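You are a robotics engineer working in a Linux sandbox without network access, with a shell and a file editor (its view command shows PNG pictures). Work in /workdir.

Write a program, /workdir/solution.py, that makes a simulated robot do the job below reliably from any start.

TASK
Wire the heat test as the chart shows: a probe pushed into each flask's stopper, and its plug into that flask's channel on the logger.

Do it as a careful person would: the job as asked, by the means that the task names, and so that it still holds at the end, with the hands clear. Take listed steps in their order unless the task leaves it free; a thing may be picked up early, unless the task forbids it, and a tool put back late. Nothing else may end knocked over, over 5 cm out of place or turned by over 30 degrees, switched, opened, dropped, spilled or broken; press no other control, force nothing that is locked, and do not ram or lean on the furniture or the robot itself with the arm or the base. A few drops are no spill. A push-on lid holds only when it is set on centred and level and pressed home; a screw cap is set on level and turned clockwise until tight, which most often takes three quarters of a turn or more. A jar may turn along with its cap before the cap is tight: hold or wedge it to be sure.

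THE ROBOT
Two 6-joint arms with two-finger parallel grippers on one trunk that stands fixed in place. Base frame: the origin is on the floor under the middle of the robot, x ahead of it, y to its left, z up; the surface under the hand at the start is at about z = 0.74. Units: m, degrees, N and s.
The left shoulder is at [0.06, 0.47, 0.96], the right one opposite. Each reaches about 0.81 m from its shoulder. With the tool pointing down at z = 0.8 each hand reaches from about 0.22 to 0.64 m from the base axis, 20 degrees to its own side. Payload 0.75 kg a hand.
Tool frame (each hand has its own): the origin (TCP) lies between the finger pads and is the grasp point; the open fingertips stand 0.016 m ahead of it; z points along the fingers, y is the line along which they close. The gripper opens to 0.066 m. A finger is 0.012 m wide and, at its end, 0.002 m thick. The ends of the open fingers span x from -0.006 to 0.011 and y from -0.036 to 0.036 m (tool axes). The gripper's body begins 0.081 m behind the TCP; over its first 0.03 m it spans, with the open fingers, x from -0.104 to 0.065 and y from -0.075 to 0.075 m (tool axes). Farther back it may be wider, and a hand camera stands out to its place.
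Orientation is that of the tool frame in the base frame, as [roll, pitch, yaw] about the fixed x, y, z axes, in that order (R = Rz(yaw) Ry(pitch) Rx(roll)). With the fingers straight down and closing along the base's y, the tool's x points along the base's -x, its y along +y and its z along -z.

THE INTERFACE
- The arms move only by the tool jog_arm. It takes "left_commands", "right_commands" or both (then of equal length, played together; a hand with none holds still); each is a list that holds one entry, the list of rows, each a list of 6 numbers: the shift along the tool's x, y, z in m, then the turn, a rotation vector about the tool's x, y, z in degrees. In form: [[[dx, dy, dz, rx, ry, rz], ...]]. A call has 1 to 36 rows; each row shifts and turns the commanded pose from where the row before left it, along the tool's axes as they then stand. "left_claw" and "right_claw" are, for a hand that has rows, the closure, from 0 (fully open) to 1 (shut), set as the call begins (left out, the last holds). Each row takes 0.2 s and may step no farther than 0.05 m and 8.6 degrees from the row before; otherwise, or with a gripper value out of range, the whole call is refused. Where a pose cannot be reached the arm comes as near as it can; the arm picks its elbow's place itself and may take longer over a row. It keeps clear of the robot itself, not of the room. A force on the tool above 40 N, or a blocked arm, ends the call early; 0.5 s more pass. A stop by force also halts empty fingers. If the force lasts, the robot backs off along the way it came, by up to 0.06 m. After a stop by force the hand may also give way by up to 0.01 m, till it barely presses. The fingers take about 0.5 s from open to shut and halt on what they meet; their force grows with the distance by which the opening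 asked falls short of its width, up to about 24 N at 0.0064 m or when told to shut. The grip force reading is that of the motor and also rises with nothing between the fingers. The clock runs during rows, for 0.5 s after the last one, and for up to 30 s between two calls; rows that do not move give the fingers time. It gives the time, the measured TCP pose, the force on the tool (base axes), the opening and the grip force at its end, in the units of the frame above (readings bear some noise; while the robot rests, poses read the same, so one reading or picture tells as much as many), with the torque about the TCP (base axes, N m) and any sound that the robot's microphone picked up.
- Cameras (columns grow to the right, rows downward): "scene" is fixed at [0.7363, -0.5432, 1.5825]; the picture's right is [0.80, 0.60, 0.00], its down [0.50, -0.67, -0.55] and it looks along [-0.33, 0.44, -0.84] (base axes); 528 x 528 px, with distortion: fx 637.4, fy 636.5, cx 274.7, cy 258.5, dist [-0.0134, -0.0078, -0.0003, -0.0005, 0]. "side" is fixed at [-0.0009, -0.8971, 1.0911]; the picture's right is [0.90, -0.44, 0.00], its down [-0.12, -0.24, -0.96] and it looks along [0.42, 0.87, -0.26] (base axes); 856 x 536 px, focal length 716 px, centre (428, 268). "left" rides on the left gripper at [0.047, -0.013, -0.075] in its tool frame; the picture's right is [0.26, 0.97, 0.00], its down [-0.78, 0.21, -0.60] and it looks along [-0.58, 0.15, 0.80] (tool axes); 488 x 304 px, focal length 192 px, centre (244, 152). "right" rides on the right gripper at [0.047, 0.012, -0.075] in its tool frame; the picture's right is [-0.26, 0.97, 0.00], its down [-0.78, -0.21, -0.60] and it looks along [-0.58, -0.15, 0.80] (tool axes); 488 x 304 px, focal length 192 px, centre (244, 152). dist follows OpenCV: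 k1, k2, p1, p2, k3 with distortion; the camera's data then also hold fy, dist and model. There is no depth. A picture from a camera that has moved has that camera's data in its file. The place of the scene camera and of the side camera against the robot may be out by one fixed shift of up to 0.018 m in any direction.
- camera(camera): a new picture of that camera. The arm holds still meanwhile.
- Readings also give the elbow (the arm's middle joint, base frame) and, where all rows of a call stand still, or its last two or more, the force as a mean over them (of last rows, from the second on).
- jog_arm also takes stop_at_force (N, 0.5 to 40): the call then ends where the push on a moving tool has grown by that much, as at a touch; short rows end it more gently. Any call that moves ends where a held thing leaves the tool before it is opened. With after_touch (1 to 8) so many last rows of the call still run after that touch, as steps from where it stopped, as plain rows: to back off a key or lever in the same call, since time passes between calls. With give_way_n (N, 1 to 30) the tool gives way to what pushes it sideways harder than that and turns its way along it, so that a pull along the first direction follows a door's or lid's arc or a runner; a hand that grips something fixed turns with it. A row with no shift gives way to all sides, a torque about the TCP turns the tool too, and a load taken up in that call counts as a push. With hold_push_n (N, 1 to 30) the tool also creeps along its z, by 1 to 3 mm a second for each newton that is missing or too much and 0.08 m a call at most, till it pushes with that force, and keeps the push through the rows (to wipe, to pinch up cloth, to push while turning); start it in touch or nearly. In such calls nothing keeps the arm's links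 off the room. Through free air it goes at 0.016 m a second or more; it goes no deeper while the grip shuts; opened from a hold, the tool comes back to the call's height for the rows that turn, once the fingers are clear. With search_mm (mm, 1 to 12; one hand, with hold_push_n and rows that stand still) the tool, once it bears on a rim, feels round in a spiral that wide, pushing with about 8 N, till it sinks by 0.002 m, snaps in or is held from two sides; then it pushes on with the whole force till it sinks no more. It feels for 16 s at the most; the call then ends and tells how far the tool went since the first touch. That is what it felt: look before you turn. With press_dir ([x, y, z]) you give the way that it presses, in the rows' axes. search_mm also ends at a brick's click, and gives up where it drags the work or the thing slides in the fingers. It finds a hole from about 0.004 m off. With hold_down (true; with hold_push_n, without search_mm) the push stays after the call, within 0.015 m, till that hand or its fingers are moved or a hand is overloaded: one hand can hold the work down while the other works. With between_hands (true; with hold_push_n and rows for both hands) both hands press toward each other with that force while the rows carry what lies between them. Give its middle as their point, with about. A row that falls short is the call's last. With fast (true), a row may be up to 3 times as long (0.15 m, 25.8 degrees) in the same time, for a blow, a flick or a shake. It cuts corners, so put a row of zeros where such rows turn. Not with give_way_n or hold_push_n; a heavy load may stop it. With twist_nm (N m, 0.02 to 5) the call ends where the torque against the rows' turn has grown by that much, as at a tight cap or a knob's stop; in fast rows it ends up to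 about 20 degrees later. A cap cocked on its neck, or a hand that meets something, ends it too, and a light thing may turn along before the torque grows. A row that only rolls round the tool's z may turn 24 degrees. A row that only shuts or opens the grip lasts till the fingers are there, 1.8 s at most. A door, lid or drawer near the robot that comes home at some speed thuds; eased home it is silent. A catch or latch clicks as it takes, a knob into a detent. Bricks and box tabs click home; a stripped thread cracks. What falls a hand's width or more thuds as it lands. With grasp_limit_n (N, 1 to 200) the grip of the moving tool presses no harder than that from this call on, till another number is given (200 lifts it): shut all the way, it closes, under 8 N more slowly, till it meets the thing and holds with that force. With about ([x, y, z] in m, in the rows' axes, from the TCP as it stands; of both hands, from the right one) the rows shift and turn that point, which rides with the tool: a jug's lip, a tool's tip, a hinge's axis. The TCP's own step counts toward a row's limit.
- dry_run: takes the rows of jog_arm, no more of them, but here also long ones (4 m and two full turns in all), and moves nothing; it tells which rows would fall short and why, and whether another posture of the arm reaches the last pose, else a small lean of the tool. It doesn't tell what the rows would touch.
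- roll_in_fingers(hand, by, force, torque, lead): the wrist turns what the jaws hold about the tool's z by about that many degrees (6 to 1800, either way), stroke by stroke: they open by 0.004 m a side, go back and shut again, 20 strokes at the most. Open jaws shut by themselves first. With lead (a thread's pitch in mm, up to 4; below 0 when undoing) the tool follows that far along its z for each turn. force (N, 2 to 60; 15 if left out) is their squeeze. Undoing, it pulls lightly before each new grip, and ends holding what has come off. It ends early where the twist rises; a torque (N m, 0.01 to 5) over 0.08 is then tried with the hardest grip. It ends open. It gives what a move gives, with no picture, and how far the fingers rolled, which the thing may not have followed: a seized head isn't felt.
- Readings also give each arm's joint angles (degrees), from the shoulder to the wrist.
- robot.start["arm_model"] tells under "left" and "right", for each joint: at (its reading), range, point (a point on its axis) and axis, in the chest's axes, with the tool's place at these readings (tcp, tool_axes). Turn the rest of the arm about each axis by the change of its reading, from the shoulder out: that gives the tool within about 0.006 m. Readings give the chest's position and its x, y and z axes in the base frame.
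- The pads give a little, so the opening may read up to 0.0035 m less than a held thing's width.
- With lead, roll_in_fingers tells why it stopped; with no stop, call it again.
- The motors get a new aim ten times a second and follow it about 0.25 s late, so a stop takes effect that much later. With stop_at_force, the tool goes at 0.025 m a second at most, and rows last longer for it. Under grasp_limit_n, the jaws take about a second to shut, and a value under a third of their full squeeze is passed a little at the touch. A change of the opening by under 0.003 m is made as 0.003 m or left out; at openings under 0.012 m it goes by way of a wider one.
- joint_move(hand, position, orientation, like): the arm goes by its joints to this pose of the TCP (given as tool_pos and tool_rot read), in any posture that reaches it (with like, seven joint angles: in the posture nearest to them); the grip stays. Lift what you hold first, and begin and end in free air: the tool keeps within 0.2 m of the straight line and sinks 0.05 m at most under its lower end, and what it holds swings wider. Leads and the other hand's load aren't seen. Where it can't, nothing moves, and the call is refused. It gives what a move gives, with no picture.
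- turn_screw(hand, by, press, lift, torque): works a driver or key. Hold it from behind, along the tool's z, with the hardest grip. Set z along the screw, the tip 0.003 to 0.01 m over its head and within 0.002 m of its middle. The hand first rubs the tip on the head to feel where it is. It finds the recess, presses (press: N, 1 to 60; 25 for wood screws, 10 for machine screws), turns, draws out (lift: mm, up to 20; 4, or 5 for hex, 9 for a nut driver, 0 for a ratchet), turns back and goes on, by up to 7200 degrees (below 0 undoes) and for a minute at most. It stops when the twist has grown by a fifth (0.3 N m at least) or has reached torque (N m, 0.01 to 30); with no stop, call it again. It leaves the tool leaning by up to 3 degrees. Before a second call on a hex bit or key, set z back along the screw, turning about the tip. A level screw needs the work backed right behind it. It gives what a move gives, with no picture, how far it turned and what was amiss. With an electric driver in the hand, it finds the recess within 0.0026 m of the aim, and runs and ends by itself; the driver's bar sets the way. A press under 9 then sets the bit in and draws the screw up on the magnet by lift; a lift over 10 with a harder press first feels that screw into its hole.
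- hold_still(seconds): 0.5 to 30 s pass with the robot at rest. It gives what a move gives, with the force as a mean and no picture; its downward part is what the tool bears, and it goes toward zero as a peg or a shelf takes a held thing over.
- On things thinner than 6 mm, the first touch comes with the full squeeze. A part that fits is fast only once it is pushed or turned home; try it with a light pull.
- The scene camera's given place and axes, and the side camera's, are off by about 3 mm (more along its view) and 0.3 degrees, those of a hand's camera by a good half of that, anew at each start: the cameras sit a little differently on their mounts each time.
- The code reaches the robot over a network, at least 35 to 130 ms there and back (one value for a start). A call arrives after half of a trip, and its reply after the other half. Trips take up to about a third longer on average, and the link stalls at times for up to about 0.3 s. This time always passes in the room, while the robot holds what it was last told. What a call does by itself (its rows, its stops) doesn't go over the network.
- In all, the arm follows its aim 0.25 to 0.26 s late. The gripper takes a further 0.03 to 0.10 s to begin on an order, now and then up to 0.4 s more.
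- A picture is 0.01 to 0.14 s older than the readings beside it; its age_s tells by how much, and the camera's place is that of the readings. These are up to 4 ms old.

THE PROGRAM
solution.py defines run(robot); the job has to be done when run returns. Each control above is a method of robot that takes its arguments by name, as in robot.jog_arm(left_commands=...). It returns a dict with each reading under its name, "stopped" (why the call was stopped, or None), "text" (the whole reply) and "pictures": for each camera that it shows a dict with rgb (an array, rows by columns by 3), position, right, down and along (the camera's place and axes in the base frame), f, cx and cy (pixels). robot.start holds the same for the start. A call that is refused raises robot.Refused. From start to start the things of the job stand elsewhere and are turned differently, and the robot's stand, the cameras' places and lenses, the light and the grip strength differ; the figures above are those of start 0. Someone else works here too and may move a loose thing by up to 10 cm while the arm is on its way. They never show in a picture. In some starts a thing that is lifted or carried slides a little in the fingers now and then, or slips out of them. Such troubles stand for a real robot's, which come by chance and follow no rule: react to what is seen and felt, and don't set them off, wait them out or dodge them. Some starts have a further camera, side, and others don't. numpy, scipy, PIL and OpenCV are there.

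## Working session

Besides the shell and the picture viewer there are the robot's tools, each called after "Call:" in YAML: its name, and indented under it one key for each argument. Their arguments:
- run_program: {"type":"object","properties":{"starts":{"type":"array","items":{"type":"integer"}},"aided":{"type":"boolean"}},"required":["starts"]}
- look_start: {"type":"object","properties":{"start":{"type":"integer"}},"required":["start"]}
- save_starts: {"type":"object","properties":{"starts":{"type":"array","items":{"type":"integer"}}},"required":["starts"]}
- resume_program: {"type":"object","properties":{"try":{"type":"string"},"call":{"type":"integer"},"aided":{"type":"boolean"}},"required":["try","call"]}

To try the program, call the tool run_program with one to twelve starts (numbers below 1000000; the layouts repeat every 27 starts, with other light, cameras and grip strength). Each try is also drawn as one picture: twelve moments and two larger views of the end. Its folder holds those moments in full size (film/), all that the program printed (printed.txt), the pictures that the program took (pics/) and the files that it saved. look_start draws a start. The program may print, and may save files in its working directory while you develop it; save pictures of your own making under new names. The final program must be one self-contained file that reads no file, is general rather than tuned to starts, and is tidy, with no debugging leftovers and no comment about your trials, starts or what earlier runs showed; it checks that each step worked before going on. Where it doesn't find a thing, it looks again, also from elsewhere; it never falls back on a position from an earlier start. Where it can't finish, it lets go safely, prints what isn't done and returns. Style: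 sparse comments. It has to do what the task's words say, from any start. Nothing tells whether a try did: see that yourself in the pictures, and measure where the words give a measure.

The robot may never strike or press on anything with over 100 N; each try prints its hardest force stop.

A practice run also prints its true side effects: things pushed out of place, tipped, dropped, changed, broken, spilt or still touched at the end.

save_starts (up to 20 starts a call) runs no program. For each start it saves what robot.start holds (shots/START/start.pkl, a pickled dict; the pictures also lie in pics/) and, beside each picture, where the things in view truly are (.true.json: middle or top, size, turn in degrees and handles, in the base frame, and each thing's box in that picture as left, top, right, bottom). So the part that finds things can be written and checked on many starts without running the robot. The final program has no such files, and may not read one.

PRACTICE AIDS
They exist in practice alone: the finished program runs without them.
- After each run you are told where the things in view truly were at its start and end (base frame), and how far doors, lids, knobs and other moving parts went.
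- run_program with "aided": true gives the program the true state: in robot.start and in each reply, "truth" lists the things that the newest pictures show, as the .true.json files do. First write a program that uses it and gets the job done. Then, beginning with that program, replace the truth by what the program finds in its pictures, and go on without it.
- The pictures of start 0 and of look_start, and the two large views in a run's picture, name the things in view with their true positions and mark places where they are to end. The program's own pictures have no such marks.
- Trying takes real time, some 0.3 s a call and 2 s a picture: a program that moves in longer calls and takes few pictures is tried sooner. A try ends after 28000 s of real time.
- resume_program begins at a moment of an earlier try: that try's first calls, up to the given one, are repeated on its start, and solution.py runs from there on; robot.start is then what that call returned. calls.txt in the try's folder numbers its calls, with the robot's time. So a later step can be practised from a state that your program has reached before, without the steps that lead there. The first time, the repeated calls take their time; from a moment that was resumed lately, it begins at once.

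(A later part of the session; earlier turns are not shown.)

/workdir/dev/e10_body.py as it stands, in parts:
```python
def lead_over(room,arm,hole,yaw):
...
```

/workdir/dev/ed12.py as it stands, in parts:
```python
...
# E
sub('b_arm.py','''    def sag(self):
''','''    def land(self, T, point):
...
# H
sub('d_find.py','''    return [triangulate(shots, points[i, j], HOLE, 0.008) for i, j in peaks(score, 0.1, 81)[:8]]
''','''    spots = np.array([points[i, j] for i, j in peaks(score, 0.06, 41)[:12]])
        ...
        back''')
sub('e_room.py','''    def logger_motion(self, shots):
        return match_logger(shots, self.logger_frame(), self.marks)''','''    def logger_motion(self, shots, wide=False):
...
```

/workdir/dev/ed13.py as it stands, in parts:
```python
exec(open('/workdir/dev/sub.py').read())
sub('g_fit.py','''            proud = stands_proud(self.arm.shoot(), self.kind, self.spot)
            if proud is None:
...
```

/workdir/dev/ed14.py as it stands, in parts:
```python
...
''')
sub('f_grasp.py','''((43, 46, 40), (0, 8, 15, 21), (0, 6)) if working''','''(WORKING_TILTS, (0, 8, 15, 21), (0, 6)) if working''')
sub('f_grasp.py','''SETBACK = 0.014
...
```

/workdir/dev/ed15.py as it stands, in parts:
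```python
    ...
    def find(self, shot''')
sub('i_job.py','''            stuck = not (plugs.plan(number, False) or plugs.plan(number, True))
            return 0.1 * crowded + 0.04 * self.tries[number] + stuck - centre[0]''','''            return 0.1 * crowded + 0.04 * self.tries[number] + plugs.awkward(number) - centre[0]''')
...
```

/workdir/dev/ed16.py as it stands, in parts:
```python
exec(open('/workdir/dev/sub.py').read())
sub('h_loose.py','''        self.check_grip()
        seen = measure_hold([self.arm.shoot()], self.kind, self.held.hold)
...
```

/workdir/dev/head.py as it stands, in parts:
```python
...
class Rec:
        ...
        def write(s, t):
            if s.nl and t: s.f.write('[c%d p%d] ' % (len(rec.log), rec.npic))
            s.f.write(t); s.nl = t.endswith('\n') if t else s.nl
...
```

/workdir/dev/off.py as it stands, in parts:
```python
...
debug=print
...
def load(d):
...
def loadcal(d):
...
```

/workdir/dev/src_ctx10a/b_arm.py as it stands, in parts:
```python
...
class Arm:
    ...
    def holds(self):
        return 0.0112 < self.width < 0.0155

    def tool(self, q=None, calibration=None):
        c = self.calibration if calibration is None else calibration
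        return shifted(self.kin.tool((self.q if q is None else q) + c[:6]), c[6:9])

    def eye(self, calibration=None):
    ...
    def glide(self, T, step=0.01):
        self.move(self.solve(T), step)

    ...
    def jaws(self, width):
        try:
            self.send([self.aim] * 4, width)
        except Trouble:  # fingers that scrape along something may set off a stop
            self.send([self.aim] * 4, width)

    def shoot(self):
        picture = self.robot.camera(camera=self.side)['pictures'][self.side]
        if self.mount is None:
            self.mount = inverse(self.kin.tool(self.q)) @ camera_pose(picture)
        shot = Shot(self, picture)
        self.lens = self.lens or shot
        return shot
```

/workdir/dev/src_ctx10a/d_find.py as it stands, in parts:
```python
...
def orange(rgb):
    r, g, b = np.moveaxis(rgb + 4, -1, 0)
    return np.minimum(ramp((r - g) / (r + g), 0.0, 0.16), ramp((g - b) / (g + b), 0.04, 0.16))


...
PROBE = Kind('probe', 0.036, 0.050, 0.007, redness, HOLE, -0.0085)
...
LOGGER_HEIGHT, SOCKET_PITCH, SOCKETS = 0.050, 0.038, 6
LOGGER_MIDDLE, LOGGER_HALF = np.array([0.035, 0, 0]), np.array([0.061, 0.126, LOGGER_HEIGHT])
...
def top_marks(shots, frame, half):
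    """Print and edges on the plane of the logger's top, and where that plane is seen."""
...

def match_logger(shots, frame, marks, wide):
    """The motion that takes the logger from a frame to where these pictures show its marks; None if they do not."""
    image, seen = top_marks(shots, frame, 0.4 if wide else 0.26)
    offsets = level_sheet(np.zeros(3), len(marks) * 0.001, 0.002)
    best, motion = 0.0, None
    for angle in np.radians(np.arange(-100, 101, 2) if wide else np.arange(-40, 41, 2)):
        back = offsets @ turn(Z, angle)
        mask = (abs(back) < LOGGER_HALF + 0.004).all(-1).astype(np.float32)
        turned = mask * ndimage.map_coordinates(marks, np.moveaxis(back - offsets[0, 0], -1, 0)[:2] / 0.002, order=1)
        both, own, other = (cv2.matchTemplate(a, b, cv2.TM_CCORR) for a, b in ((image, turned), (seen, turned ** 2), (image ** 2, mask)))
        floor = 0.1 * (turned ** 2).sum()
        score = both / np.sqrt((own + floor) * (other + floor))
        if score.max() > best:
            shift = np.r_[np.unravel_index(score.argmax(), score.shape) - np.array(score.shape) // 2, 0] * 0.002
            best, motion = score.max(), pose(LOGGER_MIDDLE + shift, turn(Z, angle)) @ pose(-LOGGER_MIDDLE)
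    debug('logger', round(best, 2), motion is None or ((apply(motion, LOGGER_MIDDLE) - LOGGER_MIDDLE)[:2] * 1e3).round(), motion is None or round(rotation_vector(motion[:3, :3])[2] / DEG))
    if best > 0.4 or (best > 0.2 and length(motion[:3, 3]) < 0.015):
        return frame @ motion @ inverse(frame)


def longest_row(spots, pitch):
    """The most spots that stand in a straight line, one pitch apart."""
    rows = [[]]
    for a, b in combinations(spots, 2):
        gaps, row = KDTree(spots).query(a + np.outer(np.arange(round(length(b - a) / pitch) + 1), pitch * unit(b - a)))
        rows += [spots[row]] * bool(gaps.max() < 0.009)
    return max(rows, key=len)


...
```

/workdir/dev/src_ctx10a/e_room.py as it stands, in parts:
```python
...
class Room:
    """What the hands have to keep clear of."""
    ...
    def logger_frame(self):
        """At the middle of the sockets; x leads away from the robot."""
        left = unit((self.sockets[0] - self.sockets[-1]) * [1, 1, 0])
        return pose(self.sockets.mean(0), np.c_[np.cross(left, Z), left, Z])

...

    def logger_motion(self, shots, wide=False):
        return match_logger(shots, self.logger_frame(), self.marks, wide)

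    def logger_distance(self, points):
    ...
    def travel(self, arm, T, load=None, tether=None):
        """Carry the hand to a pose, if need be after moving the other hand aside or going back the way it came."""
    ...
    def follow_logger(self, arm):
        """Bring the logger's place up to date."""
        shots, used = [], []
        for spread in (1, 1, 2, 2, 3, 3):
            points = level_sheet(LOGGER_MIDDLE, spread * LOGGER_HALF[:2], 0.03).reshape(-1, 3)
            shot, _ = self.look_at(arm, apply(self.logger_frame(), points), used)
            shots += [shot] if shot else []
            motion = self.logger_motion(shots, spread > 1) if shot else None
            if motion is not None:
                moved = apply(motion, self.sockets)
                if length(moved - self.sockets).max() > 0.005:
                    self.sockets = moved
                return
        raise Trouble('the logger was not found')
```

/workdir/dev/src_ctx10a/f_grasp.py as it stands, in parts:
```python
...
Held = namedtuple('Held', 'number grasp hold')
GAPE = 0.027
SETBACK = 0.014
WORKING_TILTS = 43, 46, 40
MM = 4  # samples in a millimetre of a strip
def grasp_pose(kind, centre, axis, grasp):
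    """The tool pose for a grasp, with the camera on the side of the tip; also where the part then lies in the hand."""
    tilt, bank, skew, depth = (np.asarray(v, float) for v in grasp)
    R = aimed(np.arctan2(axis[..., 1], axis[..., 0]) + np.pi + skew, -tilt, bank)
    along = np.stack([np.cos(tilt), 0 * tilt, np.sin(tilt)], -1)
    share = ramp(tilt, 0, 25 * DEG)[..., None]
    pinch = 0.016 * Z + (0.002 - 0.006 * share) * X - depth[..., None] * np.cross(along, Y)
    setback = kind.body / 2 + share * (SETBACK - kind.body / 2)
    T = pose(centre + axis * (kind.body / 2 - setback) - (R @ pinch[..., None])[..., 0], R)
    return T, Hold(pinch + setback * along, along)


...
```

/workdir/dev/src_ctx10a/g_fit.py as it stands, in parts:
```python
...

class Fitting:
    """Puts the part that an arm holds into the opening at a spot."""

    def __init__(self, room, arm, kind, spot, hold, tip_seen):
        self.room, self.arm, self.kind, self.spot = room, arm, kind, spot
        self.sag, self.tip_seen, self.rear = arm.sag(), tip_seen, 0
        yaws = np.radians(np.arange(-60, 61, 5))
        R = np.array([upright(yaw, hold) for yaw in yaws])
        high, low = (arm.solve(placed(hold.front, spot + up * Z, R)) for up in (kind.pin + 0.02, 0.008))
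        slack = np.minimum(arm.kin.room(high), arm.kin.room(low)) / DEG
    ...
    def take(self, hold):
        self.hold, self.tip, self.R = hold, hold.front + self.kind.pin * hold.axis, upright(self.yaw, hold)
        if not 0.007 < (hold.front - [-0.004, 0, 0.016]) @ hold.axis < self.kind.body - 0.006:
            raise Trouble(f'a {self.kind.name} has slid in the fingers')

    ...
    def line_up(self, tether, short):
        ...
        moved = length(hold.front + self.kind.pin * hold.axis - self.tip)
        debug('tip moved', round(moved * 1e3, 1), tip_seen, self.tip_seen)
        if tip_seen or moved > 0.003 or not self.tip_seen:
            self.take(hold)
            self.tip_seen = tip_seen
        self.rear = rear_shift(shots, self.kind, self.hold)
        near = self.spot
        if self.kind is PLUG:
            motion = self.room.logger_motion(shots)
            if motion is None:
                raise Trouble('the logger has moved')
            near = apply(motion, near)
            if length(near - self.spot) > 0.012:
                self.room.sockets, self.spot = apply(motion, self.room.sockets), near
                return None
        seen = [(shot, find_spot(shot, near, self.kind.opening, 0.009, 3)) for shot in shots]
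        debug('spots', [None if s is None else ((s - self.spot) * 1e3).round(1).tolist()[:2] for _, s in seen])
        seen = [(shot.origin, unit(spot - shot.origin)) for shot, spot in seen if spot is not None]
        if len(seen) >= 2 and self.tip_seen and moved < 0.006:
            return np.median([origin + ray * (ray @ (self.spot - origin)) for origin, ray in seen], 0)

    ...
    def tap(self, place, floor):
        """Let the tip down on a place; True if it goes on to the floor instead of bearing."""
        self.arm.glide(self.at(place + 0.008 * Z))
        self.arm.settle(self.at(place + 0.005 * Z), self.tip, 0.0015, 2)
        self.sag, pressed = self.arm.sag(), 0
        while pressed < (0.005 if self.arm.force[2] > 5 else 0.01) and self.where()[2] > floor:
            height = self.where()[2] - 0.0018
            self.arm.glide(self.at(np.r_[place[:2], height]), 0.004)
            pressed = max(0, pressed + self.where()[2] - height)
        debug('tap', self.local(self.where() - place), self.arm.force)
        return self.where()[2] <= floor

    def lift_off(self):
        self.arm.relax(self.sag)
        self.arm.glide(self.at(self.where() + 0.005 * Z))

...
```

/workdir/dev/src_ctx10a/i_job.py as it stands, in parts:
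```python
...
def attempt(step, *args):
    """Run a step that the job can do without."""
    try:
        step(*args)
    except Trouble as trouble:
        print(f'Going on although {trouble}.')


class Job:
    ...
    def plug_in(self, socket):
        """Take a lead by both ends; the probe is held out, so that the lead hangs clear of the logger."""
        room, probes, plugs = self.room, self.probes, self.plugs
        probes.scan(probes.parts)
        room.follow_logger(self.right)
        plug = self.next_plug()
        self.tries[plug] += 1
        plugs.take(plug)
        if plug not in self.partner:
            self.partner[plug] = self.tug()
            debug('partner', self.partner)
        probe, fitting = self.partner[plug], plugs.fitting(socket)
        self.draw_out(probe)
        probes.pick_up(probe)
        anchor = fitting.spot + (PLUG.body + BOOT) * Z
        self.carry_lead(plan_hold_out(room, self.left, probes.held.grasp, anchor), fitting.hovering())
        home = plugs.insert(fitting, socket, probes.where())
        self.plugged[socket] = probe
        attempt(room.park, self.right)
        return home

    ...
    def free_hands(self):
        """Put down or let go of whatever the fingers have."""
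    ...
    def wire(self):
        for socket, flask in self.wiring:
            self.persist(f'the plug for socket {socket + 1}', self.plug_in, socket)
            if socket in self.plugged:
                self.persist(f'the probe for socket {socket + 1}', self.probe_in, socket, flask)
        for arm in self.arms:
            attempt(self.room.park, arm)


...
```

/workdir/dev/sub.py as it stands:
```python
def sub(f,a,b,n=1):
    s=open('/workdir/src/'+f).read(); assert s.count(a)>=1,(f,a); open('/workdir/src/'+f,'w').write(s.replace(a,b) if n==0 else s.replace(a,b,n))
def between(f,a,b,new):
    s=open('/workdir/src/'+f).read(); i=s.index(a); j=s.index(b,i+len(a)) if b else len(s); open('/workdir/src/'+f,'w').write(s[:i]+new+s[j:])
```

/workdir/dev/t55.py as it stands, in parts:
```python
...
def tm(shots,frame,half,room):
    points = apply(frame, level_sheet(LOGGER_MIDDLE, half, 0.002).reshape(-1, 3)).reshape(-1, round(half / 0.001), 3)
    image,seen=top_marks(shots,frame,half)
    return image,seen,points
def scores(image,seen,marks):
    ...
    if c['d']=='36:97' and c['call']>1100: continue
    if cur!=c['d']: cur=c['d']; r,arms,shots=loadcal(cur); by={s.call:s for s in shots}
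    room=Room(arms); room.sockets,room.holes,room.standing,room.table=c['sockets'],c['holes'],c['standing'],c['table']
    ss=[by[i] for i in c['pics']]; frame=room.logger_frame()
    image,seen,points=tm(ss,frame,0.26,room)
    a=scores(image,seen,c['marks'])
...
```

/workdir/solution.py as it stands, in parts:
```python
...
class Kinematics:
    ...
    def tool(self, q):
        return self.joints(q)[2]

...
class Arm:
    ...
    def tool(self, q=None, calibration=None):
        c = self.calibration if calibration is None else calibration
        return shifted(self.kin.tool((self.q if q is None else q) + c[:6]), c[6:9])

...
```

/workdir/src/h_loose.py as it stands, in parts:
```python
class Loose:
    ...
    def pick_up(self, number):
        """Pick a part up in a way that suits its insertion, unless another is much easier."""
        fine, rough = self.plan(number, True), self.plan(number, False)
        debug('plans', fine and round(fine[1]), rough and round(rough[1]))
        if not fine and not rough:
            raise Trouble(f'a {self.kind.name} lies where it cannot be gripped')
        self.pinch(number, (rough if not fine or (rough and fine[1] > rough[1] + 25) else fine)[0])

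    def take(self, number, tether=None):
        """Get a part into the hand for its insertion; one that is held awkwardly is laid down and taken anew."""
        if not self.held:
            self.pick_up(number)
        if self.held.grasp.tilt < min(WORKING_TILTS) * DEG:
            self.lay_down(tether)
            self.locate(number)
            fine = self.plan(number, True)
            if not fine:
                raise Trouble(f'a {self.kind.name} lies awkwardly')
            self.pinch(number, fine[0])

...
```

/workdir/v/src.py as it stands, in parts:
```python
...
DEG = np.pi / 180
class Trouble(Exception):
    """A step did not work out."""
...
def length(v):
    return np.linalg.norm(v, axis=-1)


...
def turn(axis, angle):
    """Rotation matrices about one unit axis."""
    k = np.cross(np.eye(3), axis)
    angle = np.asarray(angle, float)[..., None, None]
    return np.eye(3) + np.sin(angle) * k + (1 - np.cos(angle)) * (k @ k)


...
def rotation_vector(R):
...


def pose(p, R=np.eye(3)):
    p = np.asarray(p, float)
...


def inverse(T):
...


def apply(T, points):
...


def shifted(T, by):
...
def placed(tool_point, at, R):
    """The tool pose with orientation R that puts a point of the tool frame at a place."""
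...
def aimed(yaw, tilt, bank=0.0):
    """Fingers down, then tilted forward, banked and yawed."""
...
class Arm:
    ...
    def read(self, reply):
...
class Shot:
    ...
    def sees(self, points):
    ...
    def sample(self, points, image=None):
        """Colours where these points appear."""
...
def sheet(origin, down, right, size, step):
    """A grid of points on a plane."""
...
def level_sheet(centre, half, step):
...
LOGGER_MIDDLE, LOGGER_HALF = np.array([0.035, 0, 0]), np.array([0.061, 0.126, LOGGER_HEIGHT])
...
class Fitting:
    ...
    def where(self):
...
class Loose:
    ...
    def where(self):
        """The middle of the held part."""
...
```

View /workdir/v/a.png

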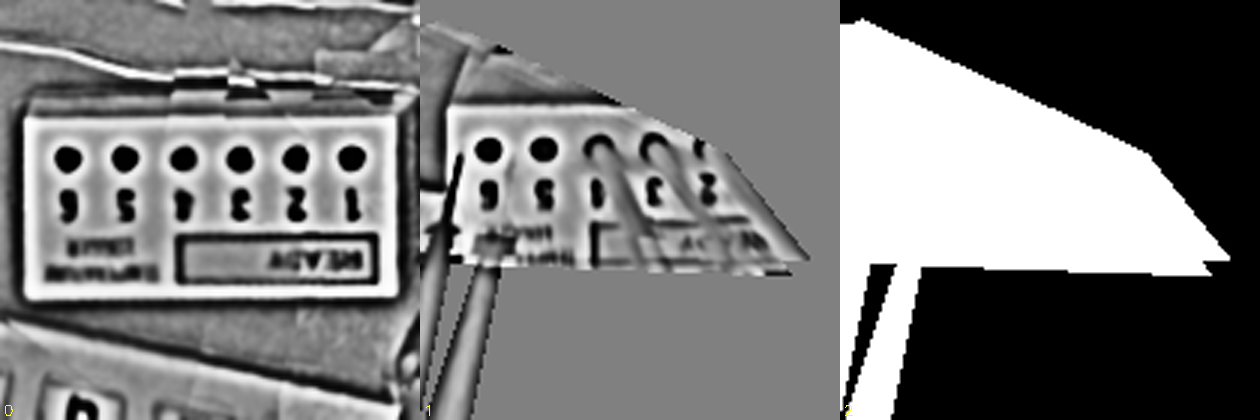

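```bash
cd /workdir && python3 - <<'E'
s=open('dev/t55.py').read()
a=s.index("    image,seen,points=tm(")
s=s[:a]+'''    if c['d'] not in ('36:97','36:81','36:98','36:89','35:77'): continue
    res=[]
    for mode in (0,1,2):
        per=[]
        for dz in ((0,) if mode==0 else (0,0.003,0.006,-0.003)):
            image,seen,points=tm(ss,shifted(frame,dz*Z),0.2,room)
            marks=c['marks'].copy()
            if mode==2:
                local=level_sheet(LOGGER_MIDDLE,0.14,0.002)
                marks*=np.where(abs(local[...,0])<0.012,0.3,1)
                loc=level_sheet(LOGGER_MIDDLE,0.2,0.002)
            per.append(scores(image,seen,marks)+(dz,))
        t=max(per); res.append((t[0],round(t[0]-max(p[2] for p in per),2),t[1],t[4]))
    print(c['d'],c['call'],res,flush=True)
'''
s=s.replace("    if cur!=c['d']:","    if c['d'] not in ('36:97','36:81','36:98','36:89','35:77'): continue\n    if cur!=c['d']:")
open('dev/t56.py','w').write(s)
E
time python3 dev/t56.py
```

```text
36:97 165 [(0.49, 0.05, [-10, 0], 0), (0.63, 0.18, [-2, -2], -0.003), (0.55, 0.19, [-2, -2], -0.003)]
36:97 361 [(0.6, 0.1, [-6, 0], 0), (0.62, 0.12, [0, -2], -0.003), (0.54, 0.13, [0, -2], -0.003)]
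36:97 368 [(0.48, 0.03, [-10, -2], 0), (0.64, 0.14, [-2, -2], -0.003), (0.57, 0.16, [-2, -2], -0.003)]
36:97 521 [(0.57, 0.09, [-6, 0], 0), (0.62, 0.13, [-2, -2], -0.003), (0.55, 0.15, [-2, -2], -0.003)]
36:97 528 [(0.45, 0.07, [-10, -2], 0), (0.61, 0.17, [-2, -2], -0.003), (0.54, 0.18, [-2, -2], -0.003)]
36:97 677 [(0.49, 0.07, [-8, 0], 0), (0.61, 0.16, [-2, 0], -0.003), (0.54, 0.16, [-2, 0], -0.003)]
36:97 858 [(0.37, -0.02, [-10, 0], 0), (0.48, 0.06, [-2, 0], -0.003), (0.43, 0.06, [-2, 0], -0.003)]
36:97 927 [(0.34, -0.03, [-12, -2], 0), (0.5, 0.05, [-4, 0], -0.003), (0.45, 0.05, [-4, 0], -0.003)]
36:97 1016 [(0.34, -0.03, [-12, -2], 0), (0.54, 0.08, [-4, 0], -0.003), (0.5, 0.09, [-4, 0], -0.003)]
36:97 1097 [(0.39, -0.04, [-10, 0], 0), (0.51, 0.03, [-4, 0], -0.003), (0.45, 0.01, [-2, 0], -0.003)]
36:81 113 [(0.61, 0.15, [-4, 0], 0), (0.61, 0.15, [-4, 0], 0), (0.52, 0.14, [-4, 0], 0)]
36:81 256 [(0.51, 0.11, [-6, 0], 0), (0.51, 0.11, [-6, 0], 0), (0.44, 0.11, [2, -2], -0.003)]
36:81 447 [(0.41, 0.08, [-8, 0], 0), (0.5, 0.13, [0, -2], -0.003), (0.44, 0.14, [0, -2], -0.003)]
36:81 684 [(0.4, 0.07, [-8, -2], 0), (0.5, 0.15, [0, -2], -0.003), (0.46, 0.16, [0, -2], -0.003)]
36:81 877 [(0.36, 0.03, [-8, -2], 0), (0.45, 0.07, [-2, 0], -0.003), (0.4, 0.07, [-2, -2], -0.003)]
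36:89 107 [(0.64, 0.1, [-2, 0], 0), (0.64, 0.1, [-2, 0], 0), (0.55, 0.11, [-2, 0], 0)]
36:89 267 [(0.64, 0.1, [-2, 0], 0), (0.64, 0.1, [-2, 0], 0), (0.54, 0.1, [-2, 0], 0)]
36:89 411 [(0.6, 0.12, [-2, 0], 0), (0.6, 0.12, [-2, 0], 0), (0.51, 0.12, [-2, 0], 0)]
36:89 548 [(0.53, 0.09, [0, -2], 0), (0.53, 0.09, [0, -2], 0), (0.47, 0.1, [0, -2], 0)]
36:89 713 [(0.5, 0.08, [0, 0], 0), (0.5, 0.08, [0, 0], 0), (0.46, 0.07, [0, 0], 0)]
36:98 112 [(0.69, 0.19, [0, 0], 0), (0.69, 0.19, [0, 0], 0), (0.59, 0.2, [0, 0], 0)]
36:98 252 [(0.67, 0.15, [0, 0], 0), (0.67, 0.15, [0, 0], 0), (0.58, 0.15, [0, 0], 0)]
36:98 394 [(0.6, 0.15, [0, 0], 0), (0.6, 0.15, [0, 0], 0), (0.51, 0.13, [-2, 0], 0)]
36:98 533 [(0.57, 0.14, [0, 0], 0), (0.57, 0.14, [0, 0], 0), (0.51, 0.15, [0, 0], 0)]
36:98 726 [(0.51, 0.03, [0, 0], 0), (0.51, 0.03, [0, 0], 0), (0.46, 0.02, [0, 0], 0)]
35:77 137 [(0.58, 0.05, [-18, -8], 0), (0.71, 0.18, [-12, -6], -0.003), (0.65, 0.15, [-12, -6], -0.003)]
35:77 144 [(0.58, 0.08, [-2, 0], 0), (0.71, 0.16, [6, 0], -0.003), (0.65, 0.17, [6, 0], -0.003)]
35:77 283 [(0.51, 0.07, [-8, 2], 0), (0.66, 0.16, [-2, 0], -0.003), (0.59, 0.16, [-2, 0], -0.003)]
35:77 424 [(0.51, 0.05, [-6, 0], 0), (0.6, 0.12, [0, 0], -0.003), (0.52, 0.1, [0, 0], -0.003)]
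real	0m53.239s
user	0m51.688s
sys	0m1.538s
```

```bash
cd /workdir && cat > dev/t57.py <<'E'
import pickle,glob,numpy as np
for d in sorted(glob.glob('/workdir/runs/03[3-6]_*')):
    start,log=pickle.load(open(d+'/rec.pkl','rb')); o=[]
    for s in('left','right'):
        w=np.array([(r[s+'_gripper_width']*1e3,r[s+'_grasp_force']) for n,k,r in log if isinstance(r,dict) and 'left_tool_pos' in r and 0.012<r[s+'_gripper_width']<0.014])
        o+=[np.percentile(w[:,0],5).round(1),np.median(w[:,1]).round(1)]
    print(d[-8:],*o,end=' | ')
E
python3 dev/t57.py
cat > dev/ed17.py <<'E'
exec(open('/workdir/dev/sub.py').read())
# logger
between('d_find.py','def match_logger(','def longest_row(','''def match_logger(shots, frame, marks, half, swing):
    """How well these pictures show the logger's marks near a frame, and the motion that takes it there."""
    image, seen = top_marks(shots, frame, half)
    offsets = level_sheet(np.zeros(3), len(marks) * 0.001, 0.002)
    side = len(image) - len(marks) + 1
    shifts = sheet(-0.002 * (side // 2) * (X + Y), X, Y, [0.002 * side - 0.001] * 2, 0.002)
    best, motion = -1.0, None
    for angle in np.radians(np.arange(-swing, swing + 1, 2)):
        back = offsets @ turn(Z, angle)
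        mask = (abs(back) < LOGGER_HALF + 0.004).all(-1).astype(np.float32)
        turned = mask * ndimage.map_coordinates(marks, np.moveaxis(back - offsets[0, 0], -1, 0)[:2] / 0.002, order=1)
        both, own, other = (cv2.matchTemplate(a, b, cv2.TM_CCORR) for a, b in ((image, turned), (seen, turned ** 2), (image ** 2, mask)))
        floor = 0.1 * (turned ** 2).sum()
        # The sockets repeat, so a match that is a socket away has to be plainly better.
        score = both / np.sqrt((own + floor) * (other + floor)) - 0.05 * (length(shifts) > SOCKET_PITCH / 2)
        if score.max() > best:
            shift = shifts.reshape(-1, 3)[score.argmax()]
            best, motion = score.max(), pose(LOGGER_MIDDLE + shift, turn(Z, angle)) @ pose(-LOGGER_MIDDLE)
    debug('logger', round(best, 2), ((apply(motion, LOGGER_MIDDLE) - LOGGER_MIDDLE)[:2] * 1e3).round(), round(rotation_vector(motion[:3, :3])[2] / DEG))
    return best, frame @ motion @ inverse(frame)


''')
sub('e_room.py','''    def logger_motion(self, shots, wide=False):
        return match_logger(shots, self.logger_frame(), self.marks, wide)
''','''    def socket_seen(self, shots, spot):
        """Where close, slanting pictures show a socket that was at a spot."""
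        rises = np.outer([0, -0.003, 0.003], Z)
        found = [match_logger(shots, shifted(self.logger_frame(), rise), self.marks, 0.2, 10) for rise in rises]
        best = np.argmax([score for score, _ in found])
        score, motion = found[best]
        if score < 0.28 or length(apply(motion, spot) - spot) > SOCKET_PITCH / 2:
            raise Trouble('the logger has moved')
        return apply(motion, spot) + rises[best]
''')
sub('e_room.py','''            shots += [shot] if shot else []
            motion = self.logger_motion(shots, spread > 1) if shot else None
            if motion is not None:
''','''            if not shot:
                continue
            shots.append(shot)
            score, motion = match_logger(shots, self.logger_frame(), self.marks, *((0.4, 120) if spread > 1 else (0.26, 40)))
            if score > 0.38:
''')
sub('g_fit.py','''            motion = self.room.logger_motion(shots)
            if motion is None:
                raise Trouble('the logger has moved')
            near = apply(motion, near)
            if length(near - self.spot) > 0.012:
                self.room.sockets, self.spot = apply(motion, self.room.sockets), near
                return None
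''','''            near = self.room.socket_seen(shots, self.spot)
            if length(near - self.spot) > 0.01:
                shift = (near - self.spot) * [1, 1, 0]
                self.room.sockets, self.spot = self.room.sockets + shift, self.spot + shift
                return None
''')
# creeping grip
sub('b_arm.py','''        return 0.0112 < self.width < 0.0155
''','''        return 0.0112 < self.width < 0.0155

    def losing_grip(self):
        """Whether the pads have come past the widest line of the round part between them."""
        return self.width < 0.01225
''')
sub('h_loose.py','''    def take(self, number, tether=None):
        """Get a part into the hand for its insertion; one that is held awkwardly is laid down and taken anew."""
        if not self.held:
            self.pick_up(number)
        if self.held.grasp.tilt < min(WORKING_TILTS) * DEG:
''','''    def take(self, number, tether=None, working=True):
        """Get a part into the hand; one that is held poorly, or unfit for its insertion, is laid down and taken anew."""
        if not self.held:
            self.pick_up(number)
        if self.arm.losing_grip() or (working and self.held.grasp.tilt < min(WORKING_TILTS) * DEG):
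''')
sub('i_job.py','''        probes.pick_up(probe)
''','''        probes.take(probe, plugs.where(), working=False)
''')
sub('g_fit.py','''        while pressed < (0.005 if self.arm.force[2] > 5 else 0.01) and self.where()[2] > floor:
''','''        while pressed < (0.005 if self.arm.force[2] > 5 else 0.01) and self.where()[2] > floor:
            if self.arm.losing_grip():
                self.lift_off()
                raise Trouble(f'a {self.kind.name} is slipping')
''')
# leads over a stopper
sub('g_fit.py','''class Fitting:
''','''def lead_over(room, arm, hole):
    """A point of a lead that hangs in a probe's way to a hole, as views from three sides agree; None if there is none."""
    disc = level_sheet(hole, 0.011, 0.001).reshape(-1, 3)
    column = disc[length(disc - hole) < 0.0105] + np.arange(0.002, 0.045, 0.001)[:, None, None] * Z
    points = np.vstack([column + t * (Z - 0.8 * X) for t in (0, 0.01, 0.02)]).reshape(-1, 3)
    arm.jaws(arm.OPENING)
    for side, up in ((-1, 0.05), (1, 0.05), (0, 0.11)):
        room.travel(arm, placed(FINGERTIPS, hole + [-0.08, 0.035 * side, up], aimed(-side * 15 * DEG, (65 - 400 * up) * DEG)))
        shot = arm.shoot()
        points = points[shot.sees(points) & (orange(shot.sample(points)) > 0.7)]
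        debug('over', len(points))
        if len(points) < 30:
            return None
    return points[length(points - points.mean(0)).argmin()]


def clear_stopper(room, arm, hole):
    """Move any lead that hangs over a stopper round its front, to the side that is away from the logger."""
    for _ in range(3):
        lead = lead_over(room, arm, hole)
        if lead is None:
            return
        debug('lead over hole', ((lead - hole) * 1e3).round())
        grip = placed(FINGERTIPS - 0.01 * Z, np.maximum(lead, hole + [-1, -1, 0.016]), aimed(0, 48 * DEG))
        aside = pose(np.r_[hole[:2] + [-0.04, 0.022], grip[2, 3] - 0.005], grip[:3, :3])
        arm.jaws(0.04)
        room.travel(arm, shifted(grip, [-0.04, 0, 0.03]))
        arm.glide(grip)
        arm.jaws(0)
        debug('width', arm.width)
        arm.glide(aside)
        arm.jaws(GAPE)
        arm.glide(shifted(aside, [-0.04, 0, 0.03]))


class Fitting:
''')
sub('f_grasp.py','''GAPE = 0.027
''','''GAPE = 0.027
FINGERTIPS = 0.016 * Z
''')
sub('f_grasp.py','pinch = 0.016 * Z + (0.002','pinch = FINGERTIPS + (0.002')
sub('g_fit.py','(hold.front - [-0.004, 0, 0.016])','(hold.front - FINGERTIPS + 0.004 * X)')
sub('i_job.py','''        for socket, flask in self.wiring:
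''','''        for socket, flask in self.wiring:
            if any(kind is PROBE and index > flask for kind, index in self.room.standing):
                attempt(clear_stopper, self.room, self.left, self.room.holes[flask])
                self.free_hands()
''')
E
python3 dev/ed17.py && python3 build.py dev && cat > dev/t58.py <<'E'
exec(open('/workdir/dev/off.py').read())
import __main__; __main__.Kind=Kind
cases=pickle.load(open('v/lm1.pkl','rb'))+pickle.load(open('v/lm2.pkl','rb'))
cur=None; debug=lambda *a:None
for c in cases:
    if c['d'] not in ('36:97','35:77','35:83','35:59'): continue
    if cur!=c['d']: cur=c['d']; r,arms,shots=loadcal(cur); by={s.call:s for s in shots}
    room=Room(arms); room.sockets,room.holes,room.marks=c['sockets'],c['holes'],c['marks']
    ss=[by[i] for i in c['pics']]; t=time.time()
    if len(ss)==3 and not c['wide']:
        sp=room.sockets[[0,1,2,3,5][len([1 for k,i in c['standing'] if k[0]=='plug'])]]
        try: print(c['d'],c['call'],((room.socket_seen(ss,sp)-sp)*1e3).round(),round(time.time()-t,1))
        except Trouble as e: print(c['d'],c['call'],e)
    else:
        s,m=match_logger(ss,room.logger_frame(),room.marks,*((0.4,120) if c['wide'] else (0.26,40))); print('   far',c['call'],round(s,2),c['motion'] is not None and abs(m-c['motion']).max().round(4),round(time.time()-t,1))
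E
python3 dev/t58.py
```

```text
_start54 12.6 30.0 12.6 30.0 | _start55 12.6 25.0 12.8 25.0 | _start56 12.7 23.0 12.7 23.0 | _start57 12.6 33.0 12.6 33.0 | _start58 12.7 25.0 12.7 25.0 | _start60 12.6 33.0 12.6 33.0 | _start61 12.8 33.0 12.8 33.0 | _start62 12.5 30.0 12.5 30.0 | _start63 12.6 33.0 12.8 33.0 | _start82 12.7 28.0 12.7 28.0 | _start84 12.5 31.0 12.5 31.0 | _start88 12.5 33.0 12.5 33.0 | start111 12.8 28.0 12.5 28.0 | _start59 12.6 33.0 12.6 33.0 | _start64 12.8 33.0 12.8 33.0 | _start65 12.7 33.0 12.6 33.0 | _start69 12.7 33.0 12.7 33.0 | _start74 12.6 33.0 12.6 33.0 | _start77 12.6 33.0 12.6 33.0 | _start83 12.7 33.0 12.7 33.0 | _start85 12.6 29.0 12.6 29.0 | _start93 12.6 32.0 12.6 32.0 | _start81 12.7 33.0 12.7 33.0 | _start87 12.8 25.0 12.8 25.0 | _start89 12.6 33.0 12.4 33.0 | _start94 12.7 33.0 12.7 33.0 | _start95 12.6 29.0 12.6 29.0 | _start97 12.3 24.0 12.7 24.0 | _start98 12.5 27.0 12.8 27.0 |    far 60 0.83 0.0 0.6
   far 116 0.8 0.0 0.6
36:97 165 [-2. -2. -3.] 0.5
   far 309 0.83 0.0 0.6
36:97 361 [ 0. -2. -3.] 0.6
36:97 368 [-4. -4. -3.] 0.6
   far 468 0.79 0.0 0.6
36:97 521 [-2. -2. -3.] 0.5
36:97 528 [-2. -2. -3.] 0.6
   far 622 0.75 0.0 0.6
36:97 677 [-1. -1. -3.] 0.5
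   far 811 0.71 0.0 0.6
36:97 858 [ 1. -1. -3.] 0.5
   far 882 0.71 0.0 0.6
36:97 927 [-1. -1. -3.] 0.5
   far 950 0.74 0.0 0.6
36:97 1016 [-4. -0. -3.] 0.5
   far 1044 0.73 0.0 0.6
36:97 1097 [-1. -1. -3.] 0.5
36:97 1104 the logger has moved
   far 1131 0.67 0.0 0.6
36:97 1176 [-6.  1. -3.] 0.6
36:97 1183 the logger has moved
   far 1208 0.67 0.0 0.6
36:97 1250 [-6.  1. -3.] 0.5
   far 60 0.89 0.0 0.6
35:59 152 the logger has moved
   far 183 0.13 False 0.6
   far 185 0.17 False 0.6
   far 187 0.74 0.0 2.0
35:59 244 [-1. -1.  3.] 0.4
   far 362 0.72 0.0 0.6
35:59 411 [-1. -2.  3.] 0.5
   far 509 0.7 0.0 0.6
35:59 559 [-2.  1.  3.] 0.6
   far 673 0.67 0.0 0.6
35:59 723 [-2.  1.  3.] 0.5
   far 904 0.66 0.0 0.5
35:59 949 [2. 3. 3.] 0.4
   far 60 0.82 0.0 0.4
35:83 149 the logger has moved
35:83 156 [-2. -2.  0.] 0.4
   far 244 0.78 0.0 0.4
35:83 288 [-1. -3.  0.] 0.4
   far 377 0.74 0.0 0.4
35:83 421 [ 1. -3.  0.] 0.4
   far 60 0.86 0.0 0.4
35:77 137 the logger has moved
35:77 144 [ 6.  1. -3.] 0.4
   far 233 0.79 0.0 0.5
35:77 283 [-2. -0. -3.] 0.4
   far 380 0.69 0.0 0.5
35:77 424 [ 0.  0. -3.] 0.4
```

```bash
cd /workdir && cat > dev/ed18.py <<'E'
exec(open('/workdir/dev/sub.py').read())
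sub('g_fit.py','''    return points[length(points - points.mean(0)).argmin()]
''','''    return points[points[:, 2] >= np.median(points[:, 2])].mean(0)
''')
between('g_fit.py',"        grip = placed(FINGERTIPS - 0.01",'class Fitting:','''        height = max(lead[2], hole[2] + 0.016)
        grip, aside = (placed(FINGERTIPS - 0.01 * Z, np.r_[place, height], aimed(0, 48 * DEG))
                       for place in (lead[:2], hole[:2] + [-0.034, 0.022]))
        arm.jaws(0.04)
        room.travel(arm, shifted(grip, [-0.04, 0, 0.03]))
        arm.glide(grip)
        arm.jaws(0)
        debug('width', arm.width)
        if arm.width < 0.006:
            arm.glide(aside)
        arm.jaws(0.04)
        arm.glide(shifted(arm.tool(), [-0.04, 0, 0.03]))


''')
E
python3 dev/ed18.py && python3 build.py dev && python3 -c "import ast;ast.parse(open('solution.py').read())"
```

```text
(no output)
```

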